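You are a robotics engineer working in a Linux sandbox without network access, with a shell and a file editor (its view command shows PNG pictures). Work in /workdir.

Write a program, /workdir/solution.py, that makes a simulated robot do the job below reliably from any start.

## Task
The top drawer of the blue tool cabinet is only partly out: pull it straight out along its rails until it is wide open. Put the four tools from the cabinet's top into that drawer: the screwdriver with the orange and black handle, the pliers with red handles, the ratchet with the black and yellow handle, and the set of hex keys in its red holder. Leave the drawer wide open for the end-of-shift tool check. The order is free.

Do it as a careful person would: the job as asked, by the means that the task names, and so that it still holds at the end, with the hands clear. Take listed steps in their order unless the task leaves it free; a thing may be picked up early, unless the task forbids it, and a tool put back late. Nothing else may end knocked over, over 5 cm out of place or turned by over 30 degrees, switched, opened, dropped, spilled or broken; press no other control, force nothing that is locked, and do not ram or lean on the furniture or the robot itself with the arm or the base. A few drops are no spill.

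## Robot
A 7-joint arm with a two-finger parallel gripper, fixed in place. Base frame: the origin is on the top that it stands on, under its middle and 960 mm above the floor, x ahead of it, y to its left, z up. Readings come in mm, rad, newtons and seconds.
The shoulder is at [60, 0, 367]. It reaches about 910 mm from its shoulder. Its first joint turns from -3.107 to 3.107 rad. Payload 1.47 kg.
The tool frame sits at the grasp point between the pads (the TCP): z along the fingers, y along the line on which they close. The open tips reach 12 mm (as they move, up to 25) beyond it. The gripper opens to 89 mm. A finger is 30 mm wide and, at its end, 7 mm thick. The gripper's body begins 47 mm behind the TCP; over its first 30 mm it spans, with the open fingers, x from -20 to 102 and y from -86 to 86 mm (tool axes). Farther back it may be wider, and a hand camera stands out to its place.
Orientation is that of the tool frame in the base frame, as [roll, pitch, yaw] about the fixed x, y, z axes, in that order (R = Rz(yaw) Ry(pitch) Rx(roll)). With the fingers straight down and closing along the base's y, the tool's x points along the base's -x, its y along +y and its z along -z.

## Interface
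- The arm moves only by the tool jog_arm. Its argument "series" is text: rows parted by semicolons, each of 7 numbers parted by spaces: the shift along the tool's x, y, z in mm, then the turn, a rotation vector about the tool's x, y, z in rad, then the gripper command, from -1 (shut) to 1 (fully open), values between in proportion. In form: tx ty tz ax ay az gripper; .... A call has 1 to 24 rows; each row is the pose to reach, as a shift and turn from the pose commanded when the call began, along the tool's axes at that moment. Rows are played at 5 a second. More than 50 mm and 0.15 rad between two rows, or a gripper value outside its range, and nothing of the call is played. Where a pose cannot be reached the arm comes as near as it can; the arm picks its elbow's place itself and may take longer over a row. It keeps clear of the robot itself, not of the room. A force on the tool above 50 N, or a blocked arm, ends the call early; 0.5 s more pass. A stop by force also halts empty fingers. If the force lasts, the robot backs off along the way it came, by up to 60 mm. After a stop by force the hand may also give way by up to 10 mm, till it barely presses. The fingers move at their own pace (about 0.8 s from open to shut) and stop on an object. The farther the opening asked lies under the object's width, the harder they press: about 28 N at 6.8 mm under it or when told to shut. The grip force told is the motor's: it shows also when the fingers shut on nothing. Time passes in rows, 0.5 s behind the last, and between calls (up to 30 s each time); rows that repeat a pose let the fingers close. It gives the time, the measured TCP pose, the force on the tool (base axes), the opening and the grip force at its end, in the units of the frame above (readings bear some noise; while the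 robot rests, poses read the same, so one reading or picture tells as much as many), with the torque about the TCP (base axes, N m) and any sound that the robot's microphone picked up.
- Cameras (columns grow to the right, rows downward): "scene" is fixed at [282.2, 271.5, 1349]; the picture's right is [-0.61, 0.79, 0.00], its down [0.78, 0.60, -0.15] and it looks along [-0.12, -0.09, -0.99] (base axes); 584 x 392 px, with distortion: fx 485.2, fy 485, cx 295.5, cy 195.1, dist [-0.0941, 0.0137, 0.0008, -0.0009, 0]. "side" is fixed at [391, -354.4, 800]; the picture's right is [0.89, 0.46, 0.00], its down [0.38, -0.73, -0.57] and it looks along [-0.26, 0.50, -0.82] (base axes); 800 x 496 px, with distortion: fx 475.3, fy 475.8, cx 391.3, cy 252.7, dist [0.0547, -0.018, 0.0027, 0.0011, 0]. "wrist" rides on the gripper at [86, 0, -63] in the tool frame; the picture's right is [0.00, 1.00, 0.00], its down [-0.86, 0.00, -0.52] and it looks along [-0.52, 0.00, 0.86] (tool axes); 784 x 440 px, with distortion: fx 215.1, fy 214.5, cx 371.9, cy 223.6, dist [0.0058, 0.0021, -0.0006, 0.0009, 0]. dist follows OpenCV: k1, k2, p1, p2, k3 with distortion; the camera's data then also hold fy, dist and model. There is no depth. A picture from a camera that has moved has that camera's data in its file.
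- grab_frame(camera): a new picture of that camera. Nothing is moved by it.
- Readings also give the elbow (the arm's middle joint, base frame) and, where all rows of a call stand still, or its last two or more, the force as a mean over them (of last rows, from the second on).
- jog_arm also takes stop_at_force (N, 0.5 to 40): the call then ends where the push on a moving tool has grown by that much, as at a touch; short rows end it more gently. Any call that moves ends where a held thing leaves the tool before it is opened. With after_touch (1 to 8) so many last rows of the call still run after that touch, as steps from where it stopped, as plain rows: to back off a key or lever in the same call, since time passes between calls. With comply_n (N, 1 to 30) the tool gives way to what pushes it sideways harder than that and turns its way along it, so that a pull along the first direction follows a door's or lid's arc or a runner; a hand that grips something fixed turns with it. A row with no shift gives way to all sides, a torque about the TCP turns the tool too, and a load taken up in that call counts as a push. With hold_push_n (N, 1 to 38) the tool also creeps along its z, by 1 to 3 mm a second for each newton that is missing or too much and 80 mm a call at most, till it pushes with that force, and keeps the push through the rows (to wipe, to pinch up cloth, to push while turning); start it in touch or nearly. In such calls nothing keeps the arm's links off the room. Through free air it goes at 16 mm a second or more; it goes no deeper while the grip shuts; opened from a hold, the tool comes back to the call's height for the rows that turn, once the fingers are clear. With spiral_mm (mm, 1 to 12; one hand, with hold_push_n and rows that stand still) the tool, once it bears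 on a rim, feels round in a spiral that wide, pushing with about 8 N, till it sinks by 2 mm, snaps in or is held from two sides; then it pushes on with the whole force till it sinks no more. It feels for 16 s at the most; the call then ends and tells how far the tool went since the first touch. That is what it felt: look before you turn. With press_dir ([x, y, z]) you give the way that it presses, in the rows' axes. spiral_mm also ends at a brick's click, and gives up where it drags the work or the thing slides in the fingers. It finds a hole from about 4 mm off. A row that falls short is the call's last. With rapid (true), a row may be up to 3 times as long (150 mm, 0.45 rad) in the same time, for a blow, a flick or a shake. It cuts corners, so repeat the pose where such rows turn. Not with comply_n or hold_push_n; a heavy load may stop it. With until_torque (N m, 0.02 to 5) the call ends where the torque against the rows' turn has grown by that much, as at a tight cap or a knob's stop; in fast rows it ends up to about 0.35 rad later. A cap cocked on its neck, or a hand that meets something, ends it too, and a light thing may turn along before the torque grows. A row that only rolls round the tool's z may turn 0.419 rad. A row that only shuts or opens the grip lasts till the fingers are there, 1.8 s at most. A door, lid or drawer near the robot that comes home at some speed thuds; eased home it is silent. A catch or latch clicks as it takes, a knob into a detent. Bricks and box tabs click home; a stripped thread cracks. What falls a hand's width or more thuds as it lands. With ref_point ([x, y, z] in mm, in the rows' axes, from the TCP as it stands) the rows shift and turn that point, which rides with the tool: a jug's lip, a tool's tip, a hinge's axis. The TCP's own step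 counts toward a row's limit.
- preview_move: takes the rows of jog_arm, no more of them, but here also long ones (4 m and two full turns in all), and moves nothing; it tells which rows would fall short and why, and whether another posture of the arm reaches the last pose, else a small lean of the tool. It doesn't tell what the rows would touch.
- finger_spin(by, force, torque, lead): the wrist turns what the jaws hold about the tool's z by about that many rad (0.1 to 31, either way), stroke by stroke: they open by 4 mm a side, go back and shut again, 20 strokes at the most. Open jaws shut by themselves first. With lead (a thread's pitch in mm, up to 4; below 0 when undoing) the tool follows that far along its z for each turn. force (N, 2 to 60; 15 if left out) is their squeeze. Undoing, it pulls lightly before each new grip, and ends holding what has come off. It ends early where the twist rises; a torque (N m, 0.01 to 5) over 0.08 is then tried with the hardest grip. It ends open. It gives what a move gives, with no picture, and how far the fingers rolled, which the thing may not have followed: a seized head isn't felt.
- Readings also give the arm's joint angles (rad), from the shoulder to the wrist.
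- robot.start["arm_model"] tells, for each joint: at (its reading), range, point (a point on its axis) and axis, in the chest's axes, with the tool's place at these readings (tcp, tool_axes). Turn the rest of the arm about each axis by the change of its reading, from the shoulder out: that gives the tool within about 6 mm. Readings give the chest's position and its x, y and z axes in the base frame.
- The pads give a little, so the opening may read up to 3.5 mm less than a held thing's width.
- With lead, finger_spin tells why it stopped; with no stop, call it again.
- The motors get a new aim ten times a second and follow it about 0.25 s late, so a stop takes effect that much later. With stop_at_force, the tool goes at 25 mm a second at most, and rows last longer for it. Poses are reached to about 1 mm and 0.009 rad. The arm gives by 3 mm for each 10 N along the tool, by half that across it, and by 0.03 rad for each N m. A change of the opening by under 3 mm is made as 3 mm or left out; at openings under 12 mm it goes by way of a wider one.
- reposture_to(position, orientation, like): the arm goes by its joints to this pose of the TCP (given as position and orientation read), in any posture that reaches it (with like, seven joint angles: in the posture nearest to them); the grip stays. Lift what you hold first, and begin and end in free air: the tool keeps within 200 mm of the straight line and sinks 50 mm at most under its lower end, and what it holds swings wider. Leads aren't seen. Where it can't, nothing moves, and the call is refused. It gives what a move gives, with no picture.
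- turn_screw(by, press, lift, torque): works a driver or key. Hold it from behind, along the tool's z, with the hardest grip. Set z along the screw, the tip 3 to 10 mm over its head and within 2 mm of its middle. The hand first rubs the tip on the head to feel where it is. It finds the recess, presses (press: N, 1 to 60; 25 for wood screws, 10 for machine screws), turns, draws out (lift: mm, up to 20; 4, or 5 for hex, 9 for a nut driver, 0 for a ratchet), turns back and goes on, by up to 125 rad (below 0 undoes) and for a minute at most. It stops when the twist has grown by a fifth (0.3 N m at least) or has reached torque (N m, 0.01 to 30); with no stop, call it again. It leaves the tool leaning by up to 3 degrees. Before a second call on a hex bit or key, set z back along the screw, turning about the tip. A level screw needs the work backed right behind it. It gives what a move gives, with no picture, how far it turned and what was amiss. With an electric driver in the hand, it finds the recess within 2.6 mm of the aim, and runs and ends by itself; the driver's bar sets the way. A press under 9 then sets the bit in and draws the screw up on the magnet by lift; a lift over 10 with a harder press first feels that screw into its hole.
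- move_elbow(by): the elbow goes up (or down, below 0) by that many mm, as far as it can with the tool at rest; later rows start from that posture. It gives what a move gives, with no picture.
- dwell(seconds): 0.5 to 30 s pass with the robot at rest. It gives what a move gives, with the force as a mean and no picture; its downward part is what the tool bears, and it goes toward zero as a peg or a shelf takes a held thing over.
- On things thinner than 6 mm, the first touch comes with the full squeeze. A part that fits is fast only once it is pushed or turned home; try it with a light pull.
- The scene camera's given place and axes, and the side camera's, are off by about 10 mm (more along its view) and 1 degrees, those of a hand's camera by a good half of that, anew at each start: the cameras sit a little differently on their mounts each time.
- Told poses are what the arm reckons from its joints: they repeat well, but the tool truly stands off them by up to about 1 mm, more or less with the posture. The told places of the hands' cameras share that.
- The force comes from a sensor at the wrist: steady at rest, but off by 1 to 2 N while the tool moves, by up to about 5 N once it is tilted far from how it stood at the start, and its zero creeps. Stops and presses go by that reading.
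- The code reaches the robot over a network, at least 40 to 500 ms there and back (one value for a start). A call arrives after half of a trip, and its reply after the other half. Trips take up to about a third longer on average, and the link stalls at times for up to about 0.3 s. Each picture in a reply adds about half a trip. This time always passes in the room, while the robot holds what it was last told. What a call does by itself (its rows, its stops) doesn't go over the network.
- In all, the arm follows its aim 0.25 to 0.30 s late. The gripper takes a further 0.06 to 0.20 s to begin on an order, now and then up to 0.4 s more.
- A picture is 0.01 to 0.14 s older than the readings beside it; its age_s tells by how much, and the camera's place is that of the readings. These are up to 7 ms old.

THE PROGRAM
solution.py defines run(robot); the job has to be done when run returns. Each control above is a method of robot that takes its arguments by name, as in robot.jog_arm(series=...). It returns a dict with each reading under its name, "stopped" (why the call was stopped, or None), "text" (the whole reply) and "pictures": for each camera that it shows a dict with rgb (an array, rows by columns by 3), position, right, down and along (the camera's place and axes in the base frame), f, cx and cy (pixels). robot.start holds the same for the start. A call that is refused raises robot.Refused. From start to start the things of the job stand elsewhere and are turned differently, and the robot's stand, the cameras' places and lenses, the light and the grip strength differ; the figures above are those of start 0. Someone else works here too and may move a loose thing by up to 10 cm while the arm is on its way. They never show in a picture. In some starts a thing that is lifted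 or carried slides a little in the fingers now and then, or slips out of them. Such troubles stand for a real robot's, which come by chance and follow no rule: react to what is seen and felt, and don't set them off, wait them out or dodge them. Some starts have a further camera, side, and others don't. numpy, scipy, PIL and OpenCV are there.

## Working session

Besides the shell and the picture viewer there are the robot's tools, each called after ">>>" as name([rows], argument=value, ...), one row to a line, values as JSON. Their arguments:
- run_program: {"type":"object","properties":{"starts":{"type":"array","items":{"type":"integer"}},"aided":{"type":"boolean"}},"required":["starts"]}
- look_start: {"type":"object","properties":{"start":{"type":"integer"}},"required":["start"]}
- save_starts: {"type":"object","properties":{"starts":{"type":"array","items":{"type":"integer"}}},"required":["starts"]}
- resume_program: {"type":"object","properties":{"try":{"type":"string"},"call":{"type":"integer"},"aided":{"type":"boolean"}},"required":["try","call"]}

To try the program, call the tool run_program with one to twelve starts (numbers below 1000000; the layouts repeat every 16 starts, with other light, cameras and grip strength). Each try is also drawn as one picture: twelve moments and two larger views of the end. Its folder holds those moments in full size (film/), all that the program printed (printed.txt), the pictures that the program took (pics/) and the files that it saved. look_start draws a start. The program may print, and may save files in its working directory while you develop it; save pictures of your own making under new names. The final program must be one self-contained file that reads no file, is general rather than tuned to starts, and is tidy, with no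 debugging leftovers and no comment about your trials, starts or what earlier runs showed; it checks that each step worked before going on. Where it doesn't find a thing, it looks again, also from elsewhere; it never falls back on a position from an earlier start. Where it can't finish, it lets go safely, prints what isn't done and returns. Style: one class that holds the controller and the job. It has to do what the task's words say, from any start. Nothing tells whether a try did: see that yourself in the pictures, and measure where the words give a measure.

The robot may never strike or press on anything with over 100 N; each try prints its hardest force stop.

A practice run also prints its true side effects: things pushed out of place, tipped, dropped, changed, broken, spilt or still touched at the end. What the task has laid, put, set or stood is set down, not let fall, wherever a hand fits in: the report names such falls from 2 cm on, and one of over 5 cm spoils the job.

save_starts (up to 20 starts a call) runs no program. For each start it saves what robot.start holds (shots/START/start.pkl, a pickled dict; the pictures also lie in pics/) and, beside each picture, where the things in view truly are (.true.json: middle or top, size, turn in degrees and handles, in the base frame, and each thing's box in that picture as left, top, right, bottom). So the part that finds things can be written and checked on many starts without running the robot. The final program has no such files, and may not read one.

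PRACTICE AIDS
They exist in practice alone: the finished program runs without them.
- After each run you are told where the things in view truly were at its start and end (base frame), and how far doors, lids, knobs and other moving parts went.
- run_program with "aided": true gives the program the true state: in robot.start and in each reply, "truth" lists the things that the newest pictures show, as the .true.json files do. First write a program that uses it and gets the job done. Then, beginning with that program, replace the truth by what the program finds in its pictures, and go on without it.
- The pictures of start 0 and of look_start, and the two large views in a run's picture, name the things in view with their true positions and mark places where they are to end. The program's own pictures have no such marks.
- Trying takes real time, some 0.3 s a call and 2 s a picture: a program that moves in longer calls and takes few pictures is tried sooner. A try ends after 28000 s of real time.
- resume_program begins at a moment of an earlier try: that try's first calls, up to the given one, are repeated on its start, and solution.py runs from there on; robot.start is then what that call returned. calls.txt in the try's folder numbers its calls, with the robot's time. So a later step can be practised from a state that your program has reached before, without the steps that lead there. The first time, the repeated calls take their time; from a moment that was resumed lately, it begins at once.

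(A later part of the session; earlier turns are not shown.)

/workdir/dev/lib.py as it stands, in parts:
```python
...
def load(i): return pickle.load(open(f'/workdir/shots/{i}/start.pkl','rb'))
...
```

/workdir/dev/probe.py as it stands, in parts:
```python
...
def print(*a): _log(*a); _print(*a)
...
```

```bash
cd /workdir; grep -B13 -m1 "between the fingers" runs/013_start8/log.txt | cut -c1-200; echo; grep -B14 -A42 "arm was blocked (arm near the robot's body); the commanded pose is now the measured one)" runs/013_start10/log.txt | cut -c1-230; echo; grep -B6 -A28 "slide pliers" runs/013_start9/log.txt | cut -c1-200
```

```text
  87 see hex keys 0.81 [195. -76.   0.] 50 err -4.2 1.4 0.4 truez 14.0 tilt 0
  88 jog_ t176 [398  70 200] q [-0.2 -0.2  0.4  2.7  0.1  0.7 -0.9] F [ 0.  -0.1  0.2] w 88.4 
  89 see screwdriver 0.31 [ 61. 201.   0.] 0 err -177.7 349.6 -90.6 truez -93.0 tilt 65
  90 jog_ t180 [257 389 120] q [ 0.4  0.4  0.7  2.4 -0.5  0.5  1.4] F [ 0.  -0.2  0.3] w 88.4 
  91 see screwdriver 0.72 [ 402.  383. -108.] 94 err -1.6 4.7 3.4 truez -93.0 tilt 65
STOW hex keys
  grasp hex keys [ 3.1  0.  30.6] [-0.    0.51 -0.  ] open 63 twist 1.37 
  93 jog_ t187 [ 298 -127  130] q [-0.7 -0.   0.5  2.7 -0.7  0.8 -0.5] F [-0.2  0.   0.2] w 88.4 
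  94 see hex keys 0.83 [194. -75.   0.] 50 err -4.2 3.4 0.4 truez 14.0 tilt 0
  grasp hex keys [ 3.1 -0.  30.6] [-0.    0.51 -0.  ] open 63 twist 1.37 
  96 jog_ t189 [195 -72  76] q [-0.7 -0.   0.6  3.  -0.9  0.6 -0.2] F [-0.4 -0.1  0.4] w 63.6 
  97 jog_ t192 [196 -74  30] q [-0.8  0.4  0.5  2.9 -1.4  0.7  0.2] F [-0.3  0.2  0.1] w 63.6 
  98 see hex keys 0.56 [188. -88.   0.] 51 err -18.2 -0.7 1.4 truez 14.0 tilt 0
Looking again: the hex keys no longer lay between the fingers.

  17 jog_ t35 [253 591 120] q [ 0.9  0.8  0.5  1.5 -0.5  0.9  1.5] F [ 0.1 -0.3  0.1] w 88.7 
  18 jog_ t37 [263 394 120] q [ 0.5  0.4  0.6  2.3 -0.4  0.5  1.4] F [0.3 0.2 0.3] w 88.7 
  drawer True 371.5 375.0
  20 jog_ t41 [415  -1 221] q [-0.2 -0.2  0.2  2.6  0.   0.8 -0. ] F [ 0.1 -0.1  0.1] w 88.7 
  21 see screwdriver 0.61 [464. -15.   0.] 67 err 0.4 0.2 -1.5 truez 15.0 tilt 0
  21 see ratchet 0.76 [293. -71.   0.] 7 err 3.0 1.4 -0.5 truez 16.0 tilt 0
  21 see pliers 0.58 [216. 124.   0.] -34 err -2.9 2.2 0.5 truez 8.0 tilt 1
  21 see hex keys 0.67 [ 265. -163.    0.] 139 err 3.3 2.0 -0.5 truez 14.0 tilt 0
STOW pliers
  grasp pliers [ 0.   0.  24.6] [-0.  0.  0.] open 77 twist -1.26 
  23 jog_ t47 [273 167 124] q [ 0.1 -0.2  0.7  2.9  0.3  0.4  1. ] F [ 0.1 -0.3  0.2] w 88.7 
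  24 see pliers 0.86 [216. 120.   0.] -35 err -0.9 -0.8 -0.5 truez 8.0 tilt 1
  grasp pliers [ 0.   0.  24.6] [-0.  0. -0.] open 77 twist -1.26 
  26 jog_ t49 [243 142  95] q [ 0.2 -0.1  0.6  3.1  0.4  0.2  1. ] F [ 0.4  0.6 -0.4] w 78.0 stops so far: 1 stopped in row 3: the arm was blocked (arm near the robot's body); the commanded pose is now the measured one
Looking again: a move ended early (stopped in row 3: the arm was blocked (arm near the robot's body); the commanded pose is now the measured one).
  27 jog_ t50 [243 142 141] q [ 0.3 -0.4  0.5  3.1  0.4  0.5  1. ] F [-0.5 -0.7 -0.1] w 78.0 stops so far: 1
  28 jog_ t53 [415  -1 219] q [-0.1 -0.2  0.1  2.6  0.   0.8 -0. ] F [-0.1 -0.4 -0.1] w 88.7 stops so far: 1
  29 see screwdriver 0.62 [464. -15.   0.] 68 err 0.4 0.2 -0.5 truez 15.0 tilt 0
  29 see ratchet 0.72 [292. -71.   0.] 7 err 2.0 1.4 -0.5 truez 16.0 tilt 0
  29 see pliers 0.58 [220. 122.   0.] -34 err 1.1 2.0 0.5 truez 8.0 tilt 1
  29 see hex keys 0.65 [ 265. -164.    0.] 139 err 3.3 3.0 -0.5 truez 14.0 tilt 0
STOW screwdriver
  grasp screwdriver [-42.    0.   26.8] [-0.  0.  0.] open 59 twist 1.33 
  31 jog_ t59 [449 -54 126] q [-0.2  0.2  0.   2.5  0.   0.5 -1.3] F [ 0.  -0.1 -0.1] w 88.7 stops so far: 1
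  32 see screwdriver 0.65 [465. -15.   0.] 67 err 0.4 -0.8 -1.5 truez 15.0 tilt 0
  grasp screwdriver [-42.   -0.   26.8] [-0.  0.  0.] open 59 twist 1.31 
  34 jog_ t61 [449 -54  72] q [-0.2  0.3  0.   2.5 -0.   0.3 -1.3] F [ 0.1 -0.1 -0.2] w 58.9 stops so far: 1
  35 jog_ t63 [449 -54  26] q [-0.1  0.5  0.   2.5 -0.   0.2 -1.3] F [ 0.  -0.1 -0.1] w 58.9 stops so far: 1
  36 see screwdriver 0.64 [463. -16.   0.] 67 err -1.6 0.2 -1.5 truez 15.0 tilt 0
  37 jog_ t65 [449 -54  26] q [-0.1  0.5  0.   2.5 -0.   0.2 -1.3] F [ 0.3 -0.4  0.2] w 33.1 mean force: [0.08, -0.29, -0.06] stops so far: 1
  39 jog_ t67 [449 -54  72] q [-0.2  0.3  0.   2.5 -0.   0.3 -1.3] F [ 0.2 -0.1 -1.1] w 33.1 stops so far: 1
  40 jog_ t72 [398 348   8] q [ 0.7  0.7  0.1  2.1 -0.2  0.3 -0.6] F [ 0.1 -0.2 -0.8] w 33.1 stops so far: 1
  41 jog_ t73 [399 349 -36] q [ 0.7  0.8  0.1  2.1 -0.2  0.3 -0.6] F [ 0.  -0.6 -1. ] w 33.1 stops so far: 1
  42 jog_ t76 [398 348 -82] q [ 0.7  1.   0.1  2.  -0.3  0.2 -0.6] F [-0.1 -0.3  0.4] w 33.1 stops so far: 1 stopped in row 7: TOUCH
  43 jog_ t77 [398 348 -82] q [ 0.7  1.   0.1  2.  -0.3  0.2 -0.6] F [ 0.5 -0.2  0. ] w 51.3 mean force: [0.33, -0.19, 0.18] stops so far: 1
  44 jog_ t78 [397 348 -37] q [ 0.7  0.8  0.1  2.1 -0.2  0.2 -0.6] F [0.2 0.  0. ] w 51.3 stops so far: 1
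  45 jog_ t80 [398 348  49] q [ 0.6  0.6  0.2  2.2 -0.2  0.4 -0.6] F [ 0.4 -0.2  0.3] w 88.7 stops so far: 1
  46 see screwdriver 0.61 [ 398.  390. -108.] 89 err 0.3 -1.5 -1.5 truez -93.0 tilt 0
  47 jog_ t81 [398 349 120] q [ 0.6  0.4  0.2  2.2 -0.2  0.6 -0.6] F [-0.1 -0.6 -0.1] w 88.7 stops so far: 1
  48 jog_ t84 [415  -3 220] q [ 0.1 -0.2 -0.1  2.6 -0.   0.8  0. ] F [ 0.2  0.  -0.2] w 88.7 stops so far: 1
  49 see ratchet 0.72 [292. -71.   0.] 7 err 2.0 1.4 -0.5 truez 16.0 tilt 0
  49 see pliers 0.58 [216. 123.   0.] -35 err -2.0 1.1 -0.5 truez 8.0 tilt 1
  49 see hex keys 0.66 [ 265. -165.    0.] 139 err 2.3 3.1 -0.5 truez 14.0 tilt 0
STOW ratchet
  grasp ratchet [37.   0.  27.1] [-0.  0. -0.] open 40 twist 0.37 
  51 jog_ t90 [329 -67 128] q [ 0.  -0.2 -0.3  2.9 -0.1  0.4 -0.3] F [ 0.3  0.2 -0.1] w 88.7 stops so far: 1
  52 see ratchet 0.78 [292. -72.   0.] 7 err 2.0 0.4 -0.5 truez 16.0 tilt 0
  grasp ratchet [37.   0.  27.1] [-0.  0. -0.] open 40 twist 0.38 
  54 jog_ t92 [328 -68  72] q [ 0.   0.1 -0.2  2.9  0.2  0.1 -0.5] F [ 0.3 -0.3  0. ] w 39.7 stops so far: 1
  55 jog_ t94 [329 -68  27] q [-0.2  0.4  0.1  2.8  0.4 -0.1 -0.7] F [ 0.4 -0.2 -0.4] w 39.7 stops so far: 1
  56 see ratchet 0.35 [289. -73.   0.] 7 err -1.0 0.4 -0.5 truez 16.0 tilt 0
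  57 jog_ t96 [329 -67  27] q [-0.2  0.4  0.1  2.9  0.4 -0.1 -0.7] F [0.6 0.2 2.7] w 15.1 mean force: [0.4, -0.19, 0.34] stops so far: 1
  59 jog_ t98 [328 -67  72] q [ 0.1  0.1 -0.2  2.9  0.3  0.1 -0.5] F [ 0.1  0.1 -2.9] w 15.1 stops so far: 1
  60 jog_ t103 [317 361  74] q [ 0.8  0.4  0.1  2.3 -0.1  0.4 -0.3] F [ 0.6 -0.1 -2. ] w 15.1 stops so far: 1
  61 jog_ t105 [318 428 -36] q [ 0.9  0.9  0.1  2.  -0.2  0.3 -0.4] F [ 0.7  0.  -2.4] w 15.1 stops so far: 1
  62 jog_ t108 [317 428 -81] q [ 1.   1.   0.   1.9 -0.2  0.2 -0.4] F [ 0.1 -0.1 -2.2] w 15.1 stops so far: 1 stopped in row 7: TOUCH
  63 jog_ t109 [317 428 -81] q [ 1.   1.   0.   1.9 -0.2  0.2 -0.4] F [ 0.2 -0.1  0.1] w 33.6 mean force: [0.22, -0.1, -0.48] stops so far: 1

  59 preview: row 16, 17, 18, 19 (row 16: joint 7 at its end (1 is at the shoulder); short by 11.0 mm and 
  60 preview: row 16, 17, 18, 19 (row 16: joint 7 at its end (1 is at the shoulder); short by 17.0 mm and 
  61 preview: row 16, 17, 18 (row 16: joint 7 at its end (1 is at the shoulder); short by 18.0 mm and 1.90
  62 preview: row 16, 17, 18, 19 (row 16: joint 7 at its end (1 is at the shoulder); short by 29.0 mm and 
  63 preview: row 14, 15, 16, 17 (row 14: joint 7 at its end (1 is at the shoulder); short by 21.0 mm and 
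  64 preview: row 17, 18, 19 (row 17: joint 7 at its end (1 is at the shoulder); short by 31.0 mm and 2.05
slide pliers True
  66 jog_ t94 [ 118 -236   25] q [-1.4  0.4  0.1  3.   0.2 -0.2  1.2] F [-1.3 -0.2  0.1] w 50.3 
  67 jog_ t96 [ 118 -236   25] q [-1.4  0.4  0.1  3.   0.2 -0.2  1.2] F [-0.3  0.  -0.3] w 68.5 mean force: [-0.63, -0.03, -0.26]
  68 jog_ t97 [ 118 -236   69] q [-1.3  0.1 -0.1  3.   0.   0.   1.3] F [-0.4  0.3 -0.5] w 68.5 
  69 jog_ t98 [ 124 -261  120] q [-1.2 -0.2 -0.1  3.  -0.1  0.3  1.4] F [ 0.   0.1 -0.3] w 88.8 
  70 jog_ t102 [ 220 -368  218] q [-0.9 -0.1 -0.2  2.4 -0.   0.8 -0.4] F [-0.2  0.6 -0.2] w 88.8 
  71 see ratchet 0.59 [ 144. -394.    0.] 141 err -2.4 -1.9 0.8 truez 16.0 tilt 0
  71 see pliers 0.88 [ 122. -233.    0.] -154 err -2.0 -1.0 -2.2 truez 8.0 tilt 1
  71 see hex keys 0.74 [ 120. -542.    0.] -66 err 0.3 -2.8 -0.2 truez 14.0 tilt 0
STOW ratchet
  grasp ratchet [37.   0.  27.1] [0.   0.   3.14] open 40 twist 0.74 
  73 jog_ t107 [ 115 -370  128] q [-1.1  0.1 -0.3  2.6  0.1  0.4 -0.8] F [0.  0.  0.1] w 88.8 
  74 see ratchet 0.52 [ 142. -394.    0.] 140 err -0.4 -0.9 -0.2 truez 16.0 tilt 0
  grasp ratchet [37.   0.  27.1] [0.   0.   3.14] open 40 twist 0.72 
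  76 jog_ t109 [ 114 -370   72] q [-1.2  0.3 -0.2  2.6  0.2  0.3 -0.9] F [ 0.  -0.1  0. ] w 39.6 
  77 jog_ t111 [ 113 -370   27] q [-1.3  0.5 -0.1  2.5  0.3  0.1 -1. ] F [-0.2 -0.1 -0.3] w 39.6 
  78 see ratchet 0.34 [ 144. -397.    0.] 139 err -4.4 0.1 -1.2 truez 16.0 tilt 0
  79 jog_ t112 [ 113 -370   27] q [-1.3  0.5 -0.1  2.5  0.3  0.1 -1. ] F [-0.7 -0.3  0.1] w 15.5 mean force: [-0.42, -0.1, 0.04]
  81 jog_ t114 [ 114 -369   72] q [-1.2  0.3 -0.2  2.6  0.2  0.3 -0.9] F [-0.2  0.2 -2.3] w 15.5 
  82 jog_ t119 [399 -45  50] q [-0.3  0.3  0.1  2.7 -0.3  0.1 -0.7] F [ 0.   0.  -2.5] w 15.5 
  83 jog_ t120 [400 -44 -37] q [-0.1  0.7 -0.1  2.5 -0.3 -0.1 -0.6] F [-0.2 -0.1 -2.3] w 15.5 
  84 jog_ t123 [399 -45 -81] q [-0.1  0.9 -0.1  2.5 -0.3 -0.2 -0.6] F [-0.2  0.1 -2.3] w 15.5 stopped in row 7: TOUCH
  85 jog_ t124 [399 -44 -81] q [-0.1  0.9 -0.1  2.5 -0.3 -0.2 -0.6] F [-0.1 -0.1 -0.3] w 33.7 mean force: [-0.22, -0.08, -0.5]
  86 jog_ t125 [399 -45 -36] q [-0.1  0.7 -0.1  2.6 -0.3 -0.1 -0.6] F [-0.3 -0.1 -0.4] w 33.7 
  87 jog_ t127 [400 -45  49] q [-0.3  0.3  0.1  2.7 -0.3  0.1 -0.7] F [ 0.  -0.1 -0.3] w 88.8 
  88 see screwdriver 0.72 [ 484.  -77. -108.] -136 err -0.0 -0.3 -2.2 truez -93.0 tilt 0
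  88 see ratchet 0.72 [ 427.  -19. -108.] -135 err -1.1 1.5 0.8 truez -92.0 tilt 0
  89 jog_ t130 [401 -44 120] q [-0.5  0.1  0.3  2.7 -0.   0.4 -0.9] F [-0.1 -0.1 -0.2] w 88.8 
  90 jog_ t134 [ 220 -366  220] q [-1.  -0.1 -0.2  2.5 -0.   0.8 -0.3] F [ 0.  -0.1 -0.1] w 88.8 
```

```bash
cd /workdir && grep -h -A4 "stopped in row.*left the tool; the commanded pose is now the measured one$" runs/013_start*/log.txt | cut -c1-140; grep -h "keeps its posture\|REFUSED" runs/013*/log.txt; grep -h " repo " runs/013*/log.txt | wc -l
```

```text
  116 jog_ t194 [153 393  -3] q [ 1.   0.6  0.2  2.4 -0.7  0.2  0.3] F [ 1.1  0.  -0.1] w 0.0 heard: thud stops so far: 1 stopped in row 6: 
Looking again: a move ended early (stopped in row 6: the held thing left the tool; the commanded pose is now the measured one).
  117 dwel t195 [153 393  -3] q [ 1.   0.6  0.2  2.4 -0.7  0.2  0.3] F [ 0.5 -0.2  0.1] w 0.0 mean force: [0.5, -0.2, -0.19] stops so far: 1
  118 jog_ t196 [153 393  -3] q [ 1.   0.6  0.2  2.4 -0.7  0.2  0.3] F [ 0.2 -0.1  0. ] w 18.0 mean force: [0.47, -0.2, -0.13] stops so far:
  119 jog_ t198 [152 393  41] q [ 0.9  0.5  0.3  2.4 -0.6  0.3  0.2] F [ 0.6 -0.2 -0.1] w 18.0 stops so far: 1
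--
  63 jog_ t112 [ 315 -167   72] q [-0.7  0.2  0.1  2.8 -0.1  0.1  0.3] F [0.1 0.2 0. ] w 0.0 stopped in row 4: the held thing left the tool;
Looking again: a move ended early (stopped in row 4: the held thing left the tool; the commanded pose is now the measured one).
  64 dwel t114 [ 315 -167   72] q [-0.7  0.2  0.1  2.8 -0.1  0.1  0.3] F [ 0.1 -0.2  0.1] w 0.0 mean force: [0.29, -0.07, -0.04]
  65 jog_ t115 [ 315 -167   72] q [-0.7  0.2  0.1  2.8 -0.1  0.1  0.3] F [0.1 0.  0. ] w 18.1 mean force: [0.29, -0.06, -0.04]
  66 jog_ t117 [ 315 -167  117] q [-0.7 -0.   0.1  2.8  0.   0.3  0.2] F [ 0.3  0.1 -0.2] w 18.1 
--
  80 jog_ t138 [520  46  71] q [-0.   0.5  0.1  2.3 -0.2  0.4 -0.5] F [ 0.  -0.3 -0.2] w 0.0 stopped in row 1: the held thing left the tool;
Looking again: a move ended early (stopped in row 1: the held thing left the tool; the commanded pose is now the measured one).
  81 dwel t139 [520  46  71] q [-0.   0.5  0.1  2.3 -0.2  0.4 -0.5] F [ 0.1  0.2 -0.1] w 0.0 mean force: [0.16, 0.03, -0.11]
  82 jog_ t140 [520  46  71] q [-0.   0.5  0.1  2.3 -0.2  0.4 -0.5] F [ 0.1  0.  -0.1] w 18.1 mean force: [0.17, 0.05, -0.11]
  83 jog_ t142 [520  46 116] q [-0.1  0.4  0.1  2.3 -0.1  0.5 -0.5] F [ 0.6 -0.1  0. ] w 18.1 
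--
  139 jog_ t237 [423 217   4] q [ 0.5  0.6  0.   2.4 -0.1  0.2 -0.2] F [0.3 0.2 0.3] w 0.0 heard: thud stopped in row 5: the held thing left
Looking again: a move ended early (stopped in row 5: the held thing left the tool; the commanded pose is now the measured one).
  140 dwel t238 [423 217   4] q [ 0.5  0.6  0.   2.4 -0.1  0.2 -0.2] F [0.3 0.4 0.2] w 0.0 mean force: [0.32, 0.09, 0.14]
  141 jog_ t240 [423 217   4] q [ 0.5  0.6  0.   2.4 -0.1  0.2 -0.2] F [0.2 0.3 0.2] w 18.1 mean force: [0.3, 0.08, 0.13]
  142 jog_ t241 [424 217  49] q [ 0.5  0.5  0.1  2.4 -0.1  0.3 -0.2] F [0.6 0.3 0. ] w 18.1 
--
  32 jog_ t66 [393 349  57] q [ 0.8  0.6 -0.   2.2  0.   0.4 -0.8] F [ 0.1 -0.2  0.1] w 0.0 stopped in row 13: the held thing left the tool;
Looking again: a move ended early (stopped in row 13: the held thing left the tool; the commanded pose is now the measured one).
  33 dwel t68 [393 349  57] q [ 0.8  0.6 -0.   2.2  0.   0.4 -0.8] F [-0.1 -0.2  0.2] w 0.0 mean force: [-0.05, -0.2, 0.14]
  34 jog_ t69 [393 349  57] q [ 0.8  0.6 -0.   2.2  0.   0.4 -0.8] F [-0.1 -0.3  0.2] w 18.1 mean force: [-0.06, -0.18, 0.17]
  35 jog_ t71 [393 348 102] q [ 0.8  0.4 -0.   2.2  0.   0.5 -0.8] F [-0.1 -0.1  0. ] w 18.1 
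11
```

```bash
cd /workdir && awk '/STOW pliers/{c++} c>=2' runs/013_start10/log.txt | cut -c1-170 | sed 's/stops so far: 1//' | head -75; python3 -c "
import sys; sys.path.insert(0,'dev')
from lib import *
for j in load(0)['arm_model']['joints'] if isinstance(load(0)['arm_model'],dict) and 'joints' in load(0)['arm_model'] else [load(0)['arm_model']]: print(j)"; grep -h -B5 "no longer lay where" runs/013_start{2,7}/log.txt | cut -c1-150
```

```text
STOW pliers
  grasp pliers [ 0.   0.  24.6] [-0.  0.  0.] open 77 twist -1.25 
  91 jog_ t158 [274 166 124] q [ 0.5 -0.2  0.2  3.   0.1  0.4  1.2] F [ 0.4 -0.1 -0.2] w 88.7 
  92 see pliers 0.85 [216. 120.   0.] -35 err -0.9 -0.9 -0.5 truez 8.0 tilt 1
  grasp pliers [ 0.  -0.  24.6] [-0.  0. -0.] open 77 twist -1.26 
  94 jog_ t160 [217 120  69] q [ 0.5  0.   0.2  3.2  0.1 -0.   1.2] F [ 0.5 -0.3  0. ] w 78.0 
  95 jog_ t162 [217 121  24] q [ 0.5  0.4  0.2  3.1  0.3 -0.3  1.1] F [ 0.7 -0.2 -0.1] w 78.0 
  96 see pliers 0.74 [218. 119.   0.] -35 err 1.1 -0.9 -0.5 truez 8.0 tilt 1
  97 jog_ t164 [217 121  25] q [ 0.5  0.4  0.2  3.1  0.3 -0.3  1.1] F [ 1.2 -0.2 -0.1] w 51.3 mean force: [0.76, -0.08, 1.0] 
slide pliers True
  99 jog_ t170 [286  50  25] q [ 0.2  0.4  0.   3.   0.1 -0.2  0.8] F [ 0.5  0.1 -0.5] w 51.3 
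  100 jog_ t172 [286  50  25] q [ 0.2  0.4  0.   3.   0.1 -0.2  0.8] F [ 0.6  0.  -0.2] w 68.7 mean force: [0.61, 0.04, -0.82] 
  101 jog_ t173 [286  50  69] q [ 0.2  0.1 -0.   3.1  0.1  0.   0.8] F [ 0.6 -0.2 -0.3] w 68.7 
  102 jog_ t174 [324  58 120] q [ 0.3 -0.2 -0.   3.  -0.   0.3  0.8] F [ 0.7 -0.6 -0.4] w 88.7 
  103 jog_ t176 [414  -3 220] q [ 0.2 -0.2 -0.2  2.6 -0.1  0.7  0.1] F [ 0.5 -0.1 -0.2] w 88.7 
  104 see pliers 0.85 [284.  52.   0.] -36 err -1.9 0.6 -1.5 truez 8.0 tilt 1
STOW pliers
  grasp pliers [ 0.  -0.  24.6] [-0.  0. -0.] open 77 twist -0.85 
  106 jog_ t179 [323  61 125] q [ 0.2 -0.2  0.   3.   0.   0.4  0.9] F [ 0.6 -0.2 -0.2] w 88.7 
  107 see pliers 0.86 [285.  50.   0.] -36 err 0.1 -0.4 -1.5 truez 8.0 tilt 1
  grasp pliers [ 0.   0.  24.6] [-0.  0. -0.] open 77 twist -0.84 
  109 jog_ t181 [285  51  69] q [0.2 0.1 0.  3.1 0.  0.  0.8] F [ 0.6 -0.1 -0.5] w 78.0 
  110 jog_ t183 [285  50  25] q [ 0.2  0.4  0.   3.   0.  -0.2  0.8] F [0.5 0.2 0.1] w 78.0 
  111 see pliers 0.74 [287.  49.   0.] -35 err 2.1 -0.5 -0.5 truez 8.0 tilt 1
  112 jog_ t186 [285  50  25] q [ 0.2  0.4  0.   3.   0.  -0.2  0.8] F [ 0.6 -0.3  0.1] w 51.3 mean force: [0.66, -0.12, 0.05] 
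  114 jog_ t187 [286  51  69] q [ 0.2  0.1 -0.   3.1  0.   0.   0.8] F [ 0.7 -0.4 -2.1] w 51.3 
  115 jog_ t192 [166 361  70] q [ 0.8  0.4  0.4  2.6 -0.5  0.3  0.3] F [ 0.6 -0.2 -2.4] w 51.3 
  116 jog_ t194 [153 393  -3] q [ 1.   0.6  0.2  2.4 -0.7  0.2  0.3] F [ 1.1  0.  -0.1] w 0.0 heard: thud  stopped in row 6: the held thing left the tool; 
Looking again: a move ended early (stopped in row 6: the held thing left the tool; the commanded pose is now the measured one).
  117 dwel t195 [153 393  -3] q [ 1.   0.6  0.2  2.4 -0.7  0.2  0.3] F [ 0.5 -0.2  0.1] w 0.0 mean force: [0.5, -0.2, -0.19] 
  118 jog_ t196 [153 393  -3] q [ 1.   0.6  0.2  2.4 -0.7  0.2  0.3] F [ 0.2 -0.1  0. ] w 18.0 mean force: [0.47, -0.2, -0.13] 
  119 jog_ t198 [152 393  41] q [ 0.9  0.5  0.3  2.4 -0.6  0.3  0.2] F [ 0.6 -0.2 -0.1] w 18.0 
  120 jog_ t199 [152 393 120] q [ 0.7  0.3  0.6  2.5 -0.3  0.5  0. ] F [0.7 0.  0. ] w 88.7 
  121 jog_ t204 [415  -2 220] q [-0.1 -0.2  0.1  2.6  0.   0.8 -0. ] F [ 0.8  0.1 -0.2] w 88.7 
  122 see pliers 0.19 [207. 200.   0.] -97 err -172.4 -59.7 175.5 truez -100.0 tilt 1
  123 jog_ t208 [400  72 200] q [ 0.1 -0.2  0.1  2.6  0.   0.7 -0.8] F [ 1.  -0.2 -0.3] w 88.7 
  124 see pliers 0.13 [203. 220.   0.] -91 err -152.5 -55.2 -178.5 truez -100.0 tilt 1
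  125 jog_ t212 [265 394 119] q [ 0.6  0.3  0.4  2.3 -0.3  0.5  1.3] F [0.9 0.  0.1] w 88.7 
  126 see pliers 0.88 [ 152.  377. -108.] 88 err 2.4 0.8 0.5 truez -100.0 tilt 1
STOW pliers
  grasp pliers [ 0.   0.  24.6] [-0.  0.  0.] open 77 twist 0.21 
  128 jog_ t217 [152 376  17] q [ 0.8  0.6  0.4  2.4 -1.   0.3  0.5] F [0.4 0.2 0. ] w 88.7 
  129 see pliers 0.79 [ 153.  377. -108.] 87 err 2.4 -0.2 -0.5 truez -100.0 tilt 1
  grasp pliers [-0.  -0.  24.6] [-0.  0.  0.] open 77 twist 0.2 
  131 jog_ t219 [154 376 -39] q [ 0.9  0.8  0.2  2.3 -1.1  0.2  0.7] F [0.6 0.  0. ] w 78.0 
  132 jog_ t221 [153 376 -83] q [ 1.   0.9  0.1  2.2 -1.2  0.1  0.8] F [ 0.8 -0.2 -0.2] w 78.0 
  133 see pliers 0.67 [ 153.  379. -108.] 87 err 4.4 -0.3 -0.5 truez -100.0 tilt 1
  134 jog_ t224 [154 377 -82] q [ 1.   0.9  0.1  2.2 -1.2  0.1  0.8] F [ 2.4 -1.3  3. ] w 50.8 mean force: [1.79, -0.82, 1.84] 
  136 jog_ t225 [153 376 -39] q [ 0.9  0.8  0.2  2.3 -1.1  0.2  0.7] F [ 0.5 -0.1 -2.2] w 50.8 
  137 jog_ t226 [153 393 -38] q [ 0.9  0.8  0.3  2.3 -1.1  0.2  0.6] F [ 0.5 -0.1 -2.1] w 49.6 
  138 jog_ t229 [153 393 -81] q [ 1.   0.9  0.2  2.2 -1.2  0.1  0.7] F [ 0.9 -0.2 -1.6] w 49.6  stopped in row 7: TOUCH
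  139 jog_ t230 [153 393 -81] q [ 1.   0.9  0.2  2.2 -1.2  0.1  0.7] F [ 0.6 -0.1  0. ] w 67.6 mean force: [0.66, -0.07, -0.37] 
  140 jog_ t231 [152 393 -36] q [ 0.9  0.8  0.3  2.3 -1.1  0.2  0.6] F [ 0.5  0.  -0.2] w 67.9 
  141 jog_ t233 [152 394  47] q [ 0.7  0.5  0.5  2.4 -0.8  0.4  0.4] F [ 0.7  0.1 -0.2] w 88.7 
  142 see screwdriver 0.71 [ 396.  386. -108.] 94 err -3.6 0.6 3.5 truez -93.0 tilt 0
  142 see ratchet 0.67 [ 317.  389. -108.] 89 err 0.1 -0.5 -0.5 truez -92.0 tilt 0
  142 see pliers 0.82 [ 152.  390. -108.] 88 err 2.6 0.6 -0.5 truez -100.0 tilt 1
  142 see hex keys 0.84 [ 235.  393. -108.] -91 err 1.1 1.5 -0.5 truez -94.0 tilt 0
  143 jog_ t238 [152 394 120] q [ 0.4  0.3  0.8  2.5 -0.5  0.5  0.2] F [ 0.6  0.1 -0.4] w 88.7 
  144 jog_ t241 [264 393 120] q [ 0.6  0.3  0.5  2.3 -0.3  0.5  1.3] F [ 0.8 -0.3 -0.1] w 88.7 
  145 see screwdriver 0.67 [ 398.  389. -108.] 90 err -1.0 -0.6 -0.5 truez -93.0 tilt 0
  145 see ratchet 0.70 [ 316.  390. -108.] 89 err 1.2 0.5 -0.5 truez -92.0 tilt 0
  145 see pliers 0.89 [ 151.  390. -108.] 90 err 2.6 1.6 1.5 truez -100.0 tilt 1
  145 see hex keys 0.74 [ 232.  394. -108.] -91 err 0.0 -2.5 -0.5 truez -94.0 tilt 0
  146 jog_ t245 [263 393 120] q [ 0.6  0.3  0.5  2.3 -0.3  0.5  1.3] F [ 0.4 -0.1 -0.3] w 88.7 
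  drawer True 372.0 375.0
All four tools are in the drawer.
cpu 37.7
{'at': [1.02817, 0.18518, 0.11519, 2.01551, -0.02618, 0.94248, -1.98479], 'range': [[-3.05433, 3.05433], [-2.02458, 2.05949], [-3.05433, 3.05433], [-0.05236, 3.15905], [-3.05433, 3.05433], [-1.65806, 3.10669], [-3.05433, 3.05433]], 'point': [[60.0, 0.0, 0.0], [60.0, 0.0, 0.0], [87.9, 46.2, 288.0], [109.2, 93.2, 278.4], [240.8, 387.7, 139.7], [240.8, 387.7, 139.7], [271.3, 457.3, 42.7]], 'axis': [[0.0, 0.0, 1.0], [-0.8563, 0.5164, 0.0], [0.0951, 0.1577, 0.9829], [-0.909, 0.4162, 0.0212], [0.3254, 0.7406, -0.5879], [-0.9155, 0.4022, 0.0], [-0.0001, -0.0002, -1.0]], 'slides': [False, False, False, False, False, False, False], 'tcp': [271.3, 457.3, -107.1], 'tool_axes': [[-1.0, -0.0001, 0.0001], [-0.0001, 1.0, -0.0002], [-0.0001, -0.0002, -1.0]]}
  24 see screwdriver 0.81 [ 460. -177.    0.] 45 err -1.3 -0.6 -0.5 truez 15.0 tilt 1
  grasp screwdriver [-42.   -0.   26.8] [-0.  0.  0.] open 59 twist 1.29 
  26 jog_ t53 [ 430 -207   72] q [-0.9  0.4  0.3  2.4 -0.4  0.4 -1. ] F [-0.1 -0.2 -0.2] w 58.8 
  27 jog_ t55 [ 428 -207   27] q [-0.8  0.6  0.2  2.4 -0.4  0.2 -1. ] F [ 0.1  0.1 -0.2] w 58.8 
  28 see screwdriver 0.00 [ 443. -180.    0.] 51 err 10.0 -63.3 -2.5 truez 15.0 tilt 0
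Looking again: the screwdriver no longer lay where last seen.
--
  84 see hex keys 0.83 [ 132. -229.    0.] -129 err 0.4 -0.5 -0.7 truez 14.0 tilt 0
  grasp hex keys [-0.  -0.  26.4] [-0.  0.  0.] open 63 twist -0.98 
  86 jog_ t159 [ 132 -229   71] q [-1.   0.1 -0.2  3.   0.3  0.1  0.8] F [ 0.1 -0.2 -0.3] w 63.5 
  87 jog_ t162 [ 133 -230   26] q [-1.4  0.4  0.2  3.   0.4 -0.2  0.7] F [ 0.  -0.3 -0.3] w 63.5 
  88 see hex keys 0.00 [ 126. -239.    0.] -128 err 36.0 -79.4 1.3 truez 14.0 tilt 0
Looking again: the hex keys no longer lay where last seen.
```

>>> run_program(starts=[11,12,13,14,15], aided=true)

```text
start 11: the program ran to its end; ended at 554 s after 280 calls; force stops 0; side effects: ratchet was dropped, not set down; ratchet was let fall 7 cm into its place; picture: runs/014_start11/film.png
truly, at the start (base frame, mm): top tool cabinet drawer middle [324.0, 42.0, -88.0], slid to 130.0 (shut 0.0, open 375.0); cross screwdriver middle [424.0, -212.0, 15.0], turned 45.0 degrees; pliers middle [230.0, 29.0, 8.0], turned 134.0 degrees; ratchet middle [200.0, -206.0, 16.0], turned -29.0 degrees; hex key set middle [172.0, -370.0, 14.0], turned 87.0 degrees
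truly, at the end (base frame, mm): top tool cabinet drawer middle [498.0, 215.0, -88.0], slid to 375.0 (shut 0.0, open 375.0); cross screwdriver middle [537.0, 92.0, -95.0], turned 49.0 degrees; top tool cabinet drawer inside top [434.0, 151.0, -108.0], turned 135.0 degrees; pliers middle [551.0, -43.0, -100.0], turned -171.0 degrees; ratchet middle [477.0, 147.0, -92.0], turned 45.0 degrees; hex key set middle [596.0, 31.0, -86.0], turned -142.0 degrees
truly, parts that move: top tool cabinet drawer slides from 0 (shut) to 375 (open) mm: 130 at the start, 130 to 375 on the way, 375 at the end; second tool cabinet drawer slides from 0 (shut) to 375 (open) mm: 0 at the start, 0 to 0 on the way, 0 at the end
CAB [327.9  44.2] -45.53 mount [-1.1  2.2 11.9] [ 0.02 -0.01 -0.  ]
Looking again: a move ended early (stopped in row 20: the held thing left the tool; the commanded pose is now the measured one).
Looking again: a move ended early (stopped in row 6: the held thing left the tool; the commanded pose is now the measured one).
slide ratchet True
Looking again: there was no room to grip the pliers.
slide ratchet True
slide pliers False
Looking again: there was no clear way for the pliers.
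Looking again: a move ended early (stopped in row 4: the held thing left the tool; the commanded pose is now the measured one).
Looking again: the fingers met something on their way down to the pliers.
Looking again: the fingers met something on their way down to the pliers.
Looking again: the fingers met something on their way down to the pliers.
Looking again: the fingers met something on their way down to the pliers.
All four tools are in the drawer.
cpu 103.8

start 12: the program ran to its end; ended at 288 s after 146 calls; force stops 0; side effects: none; picture: runs/014_start12/film.png
truly, at the start (base frame, mm): top tool cabinet drawer middle [200.0, 209.0, -88.0], slid to 130.0 (shut 0.0, open 375.0); cross screwdriver middle [450.0, 100.0, 15.0], turned 90.0 degrees; pliers middle [296.0, 52.0, 8.0], turned -174.0 degrees; ratchet middle [307.0, -58.0, 16.0], turned -19.0 degrees; hex key set middle [462.0, -146.0, 14.0], turned 86.0 degrees
truly, at the end (base frame, mm): top tool cabinet drawer middle [200.0, 454.0, -88.0], slid to 375.0 (shut 0.0, open 375.0); cross screwdriver middle [395.0, 391.0, -93.0], turned 90.0 degrees; top tool cabinet drawer inside top [200.0, 364.0, -108.0], turned -180.0 degrees; pliers middle [306.0, 391.0, -100.0], turned -91.0 degrees; ratchet middle [231.0, 389.0, -92.0], turned 90.0 degrees; hex key set middle [150.0, 390.0, -94.0], turned 90.0 degrees; second tool cabinet drawer middle [200.0, 79.0, -181.0], slid to 0.0 (shut 0.0, open 375.0)
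truly, parts that move: top tool cabinet drawer slides from 0 (shut) to 375 (open) mm: 130 at the start, 130 to 375 on the way, 375 at the end; second tool cabinet drawer slides from 0 (shut) to 375 (open) mm: 0 at the start, 0 to 0 on the way, 0 at the end; third tool cabinet drawer slides from 0 (shut) to 375 (open) mm: 0 at the start, 0 to 0 on the way, 0 at the end
CAB [199.5 211.5] -0.17 mount [1.8 3.7 1.4] [-0.35 -0.41 -0.24]
slide hex keys True
slide hex keys True
All four tools are in the drawer.
cpu 37.0

start 13: the program ran to its end; ended at 264 s after 151 calls; force stops 0; side effects: none; picture: runs/014_start13/film.png
truly, at the start (base frame, mm): top tool cabinet drawer middle [200.0, 209.0, -88.0], slid to 130.0 (shut 0.0, open 375.0); cross screwdriver middle [471.0, 100.0, 15.0], turned 96.0 degrees; pliers middle [355.0, 81.0, 8.0], turned -64.0 degrees; ratchet middle [234.0, -140.0, 16.0], turned 80.0 degrees; hex key set middle [458.0, -148.0, 14.0], turned 159.0 degrees
truly, at the end (base frame, mm): top tool cabinet drawer middle [200.0, 454.0, -88.0], slid to 375.0 (shut 0.0, open 375.0); cross screwdriver middle [229.0, 386.0, -93.0], turned -91.0 degrees; top tool cabinet drawer inside top [200.0, 364.0, -108.0], turned 180.0 degrees; pliers middle [402.0, 385.0, -100.0], turned 90.0 degrees; ratchet middle [150.0, 389.0, -92.0], turned -89.0 degrees; hex key set middle [314.0, 390.0, -94.0], turned -90.0 degrees
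truly, parts that move: top tool cabinet drawer slides from 0 (shut) to 375 (open) mm: 130 at the start, 130 to 375 on the way, 375 at the end; third tool cabinet drawer slides from 0 (shut) to 375 (open) mm: 0 at the start, 0 to 0 on the way, 0 at the end; fourth tool cabinet drawer slides from 0 (shut) to 375 (open) mm: 0 at the start, 0 to 0 on the way, 0 at the end; second tool cabinet drawer slides from 0 (shut) to 375 (open) mm: 0 at the start, 0 to 0 on the way, 0 at the end
CAB [200.1 210.2] 0.08 mount [ 1.7 -1.4  4.2] [-0.25  0.5   0.1 ]
Looking again: the fingers met something on their way down to the screwdriver.
Looking again: a move ended early (stopped in row 4: the held thing left the tool; the commanded pose is now the measured one).
slide ratchet True
Looking again: there was no clear way for the ratchet.
All four tools are in the drawer.
cpu 44.1

start 14: the program ran to its end; ended at 531 s after 323 calls; force stops 0; side effects: none; picture: runs/014_start14/film.png
truly, at the start (base frame, mm): top tool cabinet drawer middle [218.0, -64.0, -88.0], slid to 130.0 (shut 0.0, open 375.0); cross screwdriver middle [318.0, -318.0, 15.0], turned 45.0 degrees; pliers middle [244.0, -177.0, 8.0], turned 161.0 degrees; ratchet middle [41.0, -252.0, 16.0], turned -146.0 degrees; hex key set middle [45.0, -405.0, 14.0], turned 137.0 degrees
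truly, at the end (base frame, mm): top tool cabinet drawer middle [392.0, 109.0, -88.0], slid to 375.0 (shut 0.0, open 375.0); cross screwdriver middle [366.0, 38.0, -93.0], turned -136.0 degrees; top tool cabinet drawer inside top [328.0, 45.0, -108.0], turned 135.0 degrees; pliers middle [480.0, -68.0, -100.0], turned -135.0 degrees; ratchet middle [184.0, -344.0, 16.0], turned -145.0 degrees; hex key set middle [426.0, -18.0, -94.0], turned -135.0 degrees
truly, parts that move: top tool cabinet drawer slides from 0 (shut) to 375 (open) mm: 130 at the start, 129.1 to 375 on the way, 375 at the end; second tool cabinet drawer slides from 0 (shut) to 375 (open) mm: 0 at the start, 0 to 0 on the way, 0 at the end
CAB [219.5 -65.4] -44.9 mount [0.2 1.  8.9] [0.08 0.45 0.15]
slide screwdriver True
slide ratchet True
Looking again: a move ended early (stopped in row 10: the held thing left the tool; the commanded pose is now the measured one).
slide ratchet True
Looking again: a move ended early (stopped in row 4: the held thing left the tool; the commanded pose is now the measured one).
slide ratchet True
slide ratchet True
slide ratchet True
slide ratchet True
slide ratchet True
Not done: not seen in the drawer: ratchet.
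cpu 73.8

start 15: the program ran to its end; ended at 267 s after 144 calls; force stops 0; side effects: none; picture: runs/014_start15/film.png
truly, at the start (base frame, mm): top tool cabinet drawer middle [309.0, -200.0, -88.0], slid to 130.0 (shut 0.0, open 375.0); cross screwdriver middle [213.0, -327.0, 15.0], turned 141.0 degrees; pliers middle [196.0, -119.0, 8.0], turned 31.0 degrees; ratchet middle [4.0, -291.0, 16.0], turned -75.0 degrees; hex key set middle [-7.0, -453.0, 14.0], turned 26.0 degrees
truly, at the end (base frame, mm): top tool cabinet drawer middle [554.0, -200.0, -88.0], slid to 375.0 (shut 0.0, open 375.0); cross screwdriver middle [488.0, -393.0, -93.0], turned -179.0 degrees; top tool cabinet drawer inside top [464.0, -200.0, -108.0], turned 90.0 degrees; pliers middle [488.0, -155.0, -100.0], turned -2.0 degrees; ratchet middle [487.0, -310.0, -92.0], turned 0.0 degrees; hex key set middle [492.0, -229.0, -94.0], turned 180.0 degrees
truly, parts that move: top tool cabinet drawer slides from 0 (shut) to 375 (open) mm: 130 at the start, 130 to 375 on the way, 375 at the end; second tool cabinet drawer slides from 0 (shut) to 375 (open) mm: 0 at the start, 0 to 0 on the way, 0 at the end
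CAB [ 310.8 -199.5] -89.91 mount [-4.5  2.5 -5.7] [0.66 0.23 0.21]
slide pliers True
Looking again: a move ended early (stopped in row 7: the held thing left the tool; the commanded pose is now the measured one).
All four tools are in the drawer.
cpu 42.6
```

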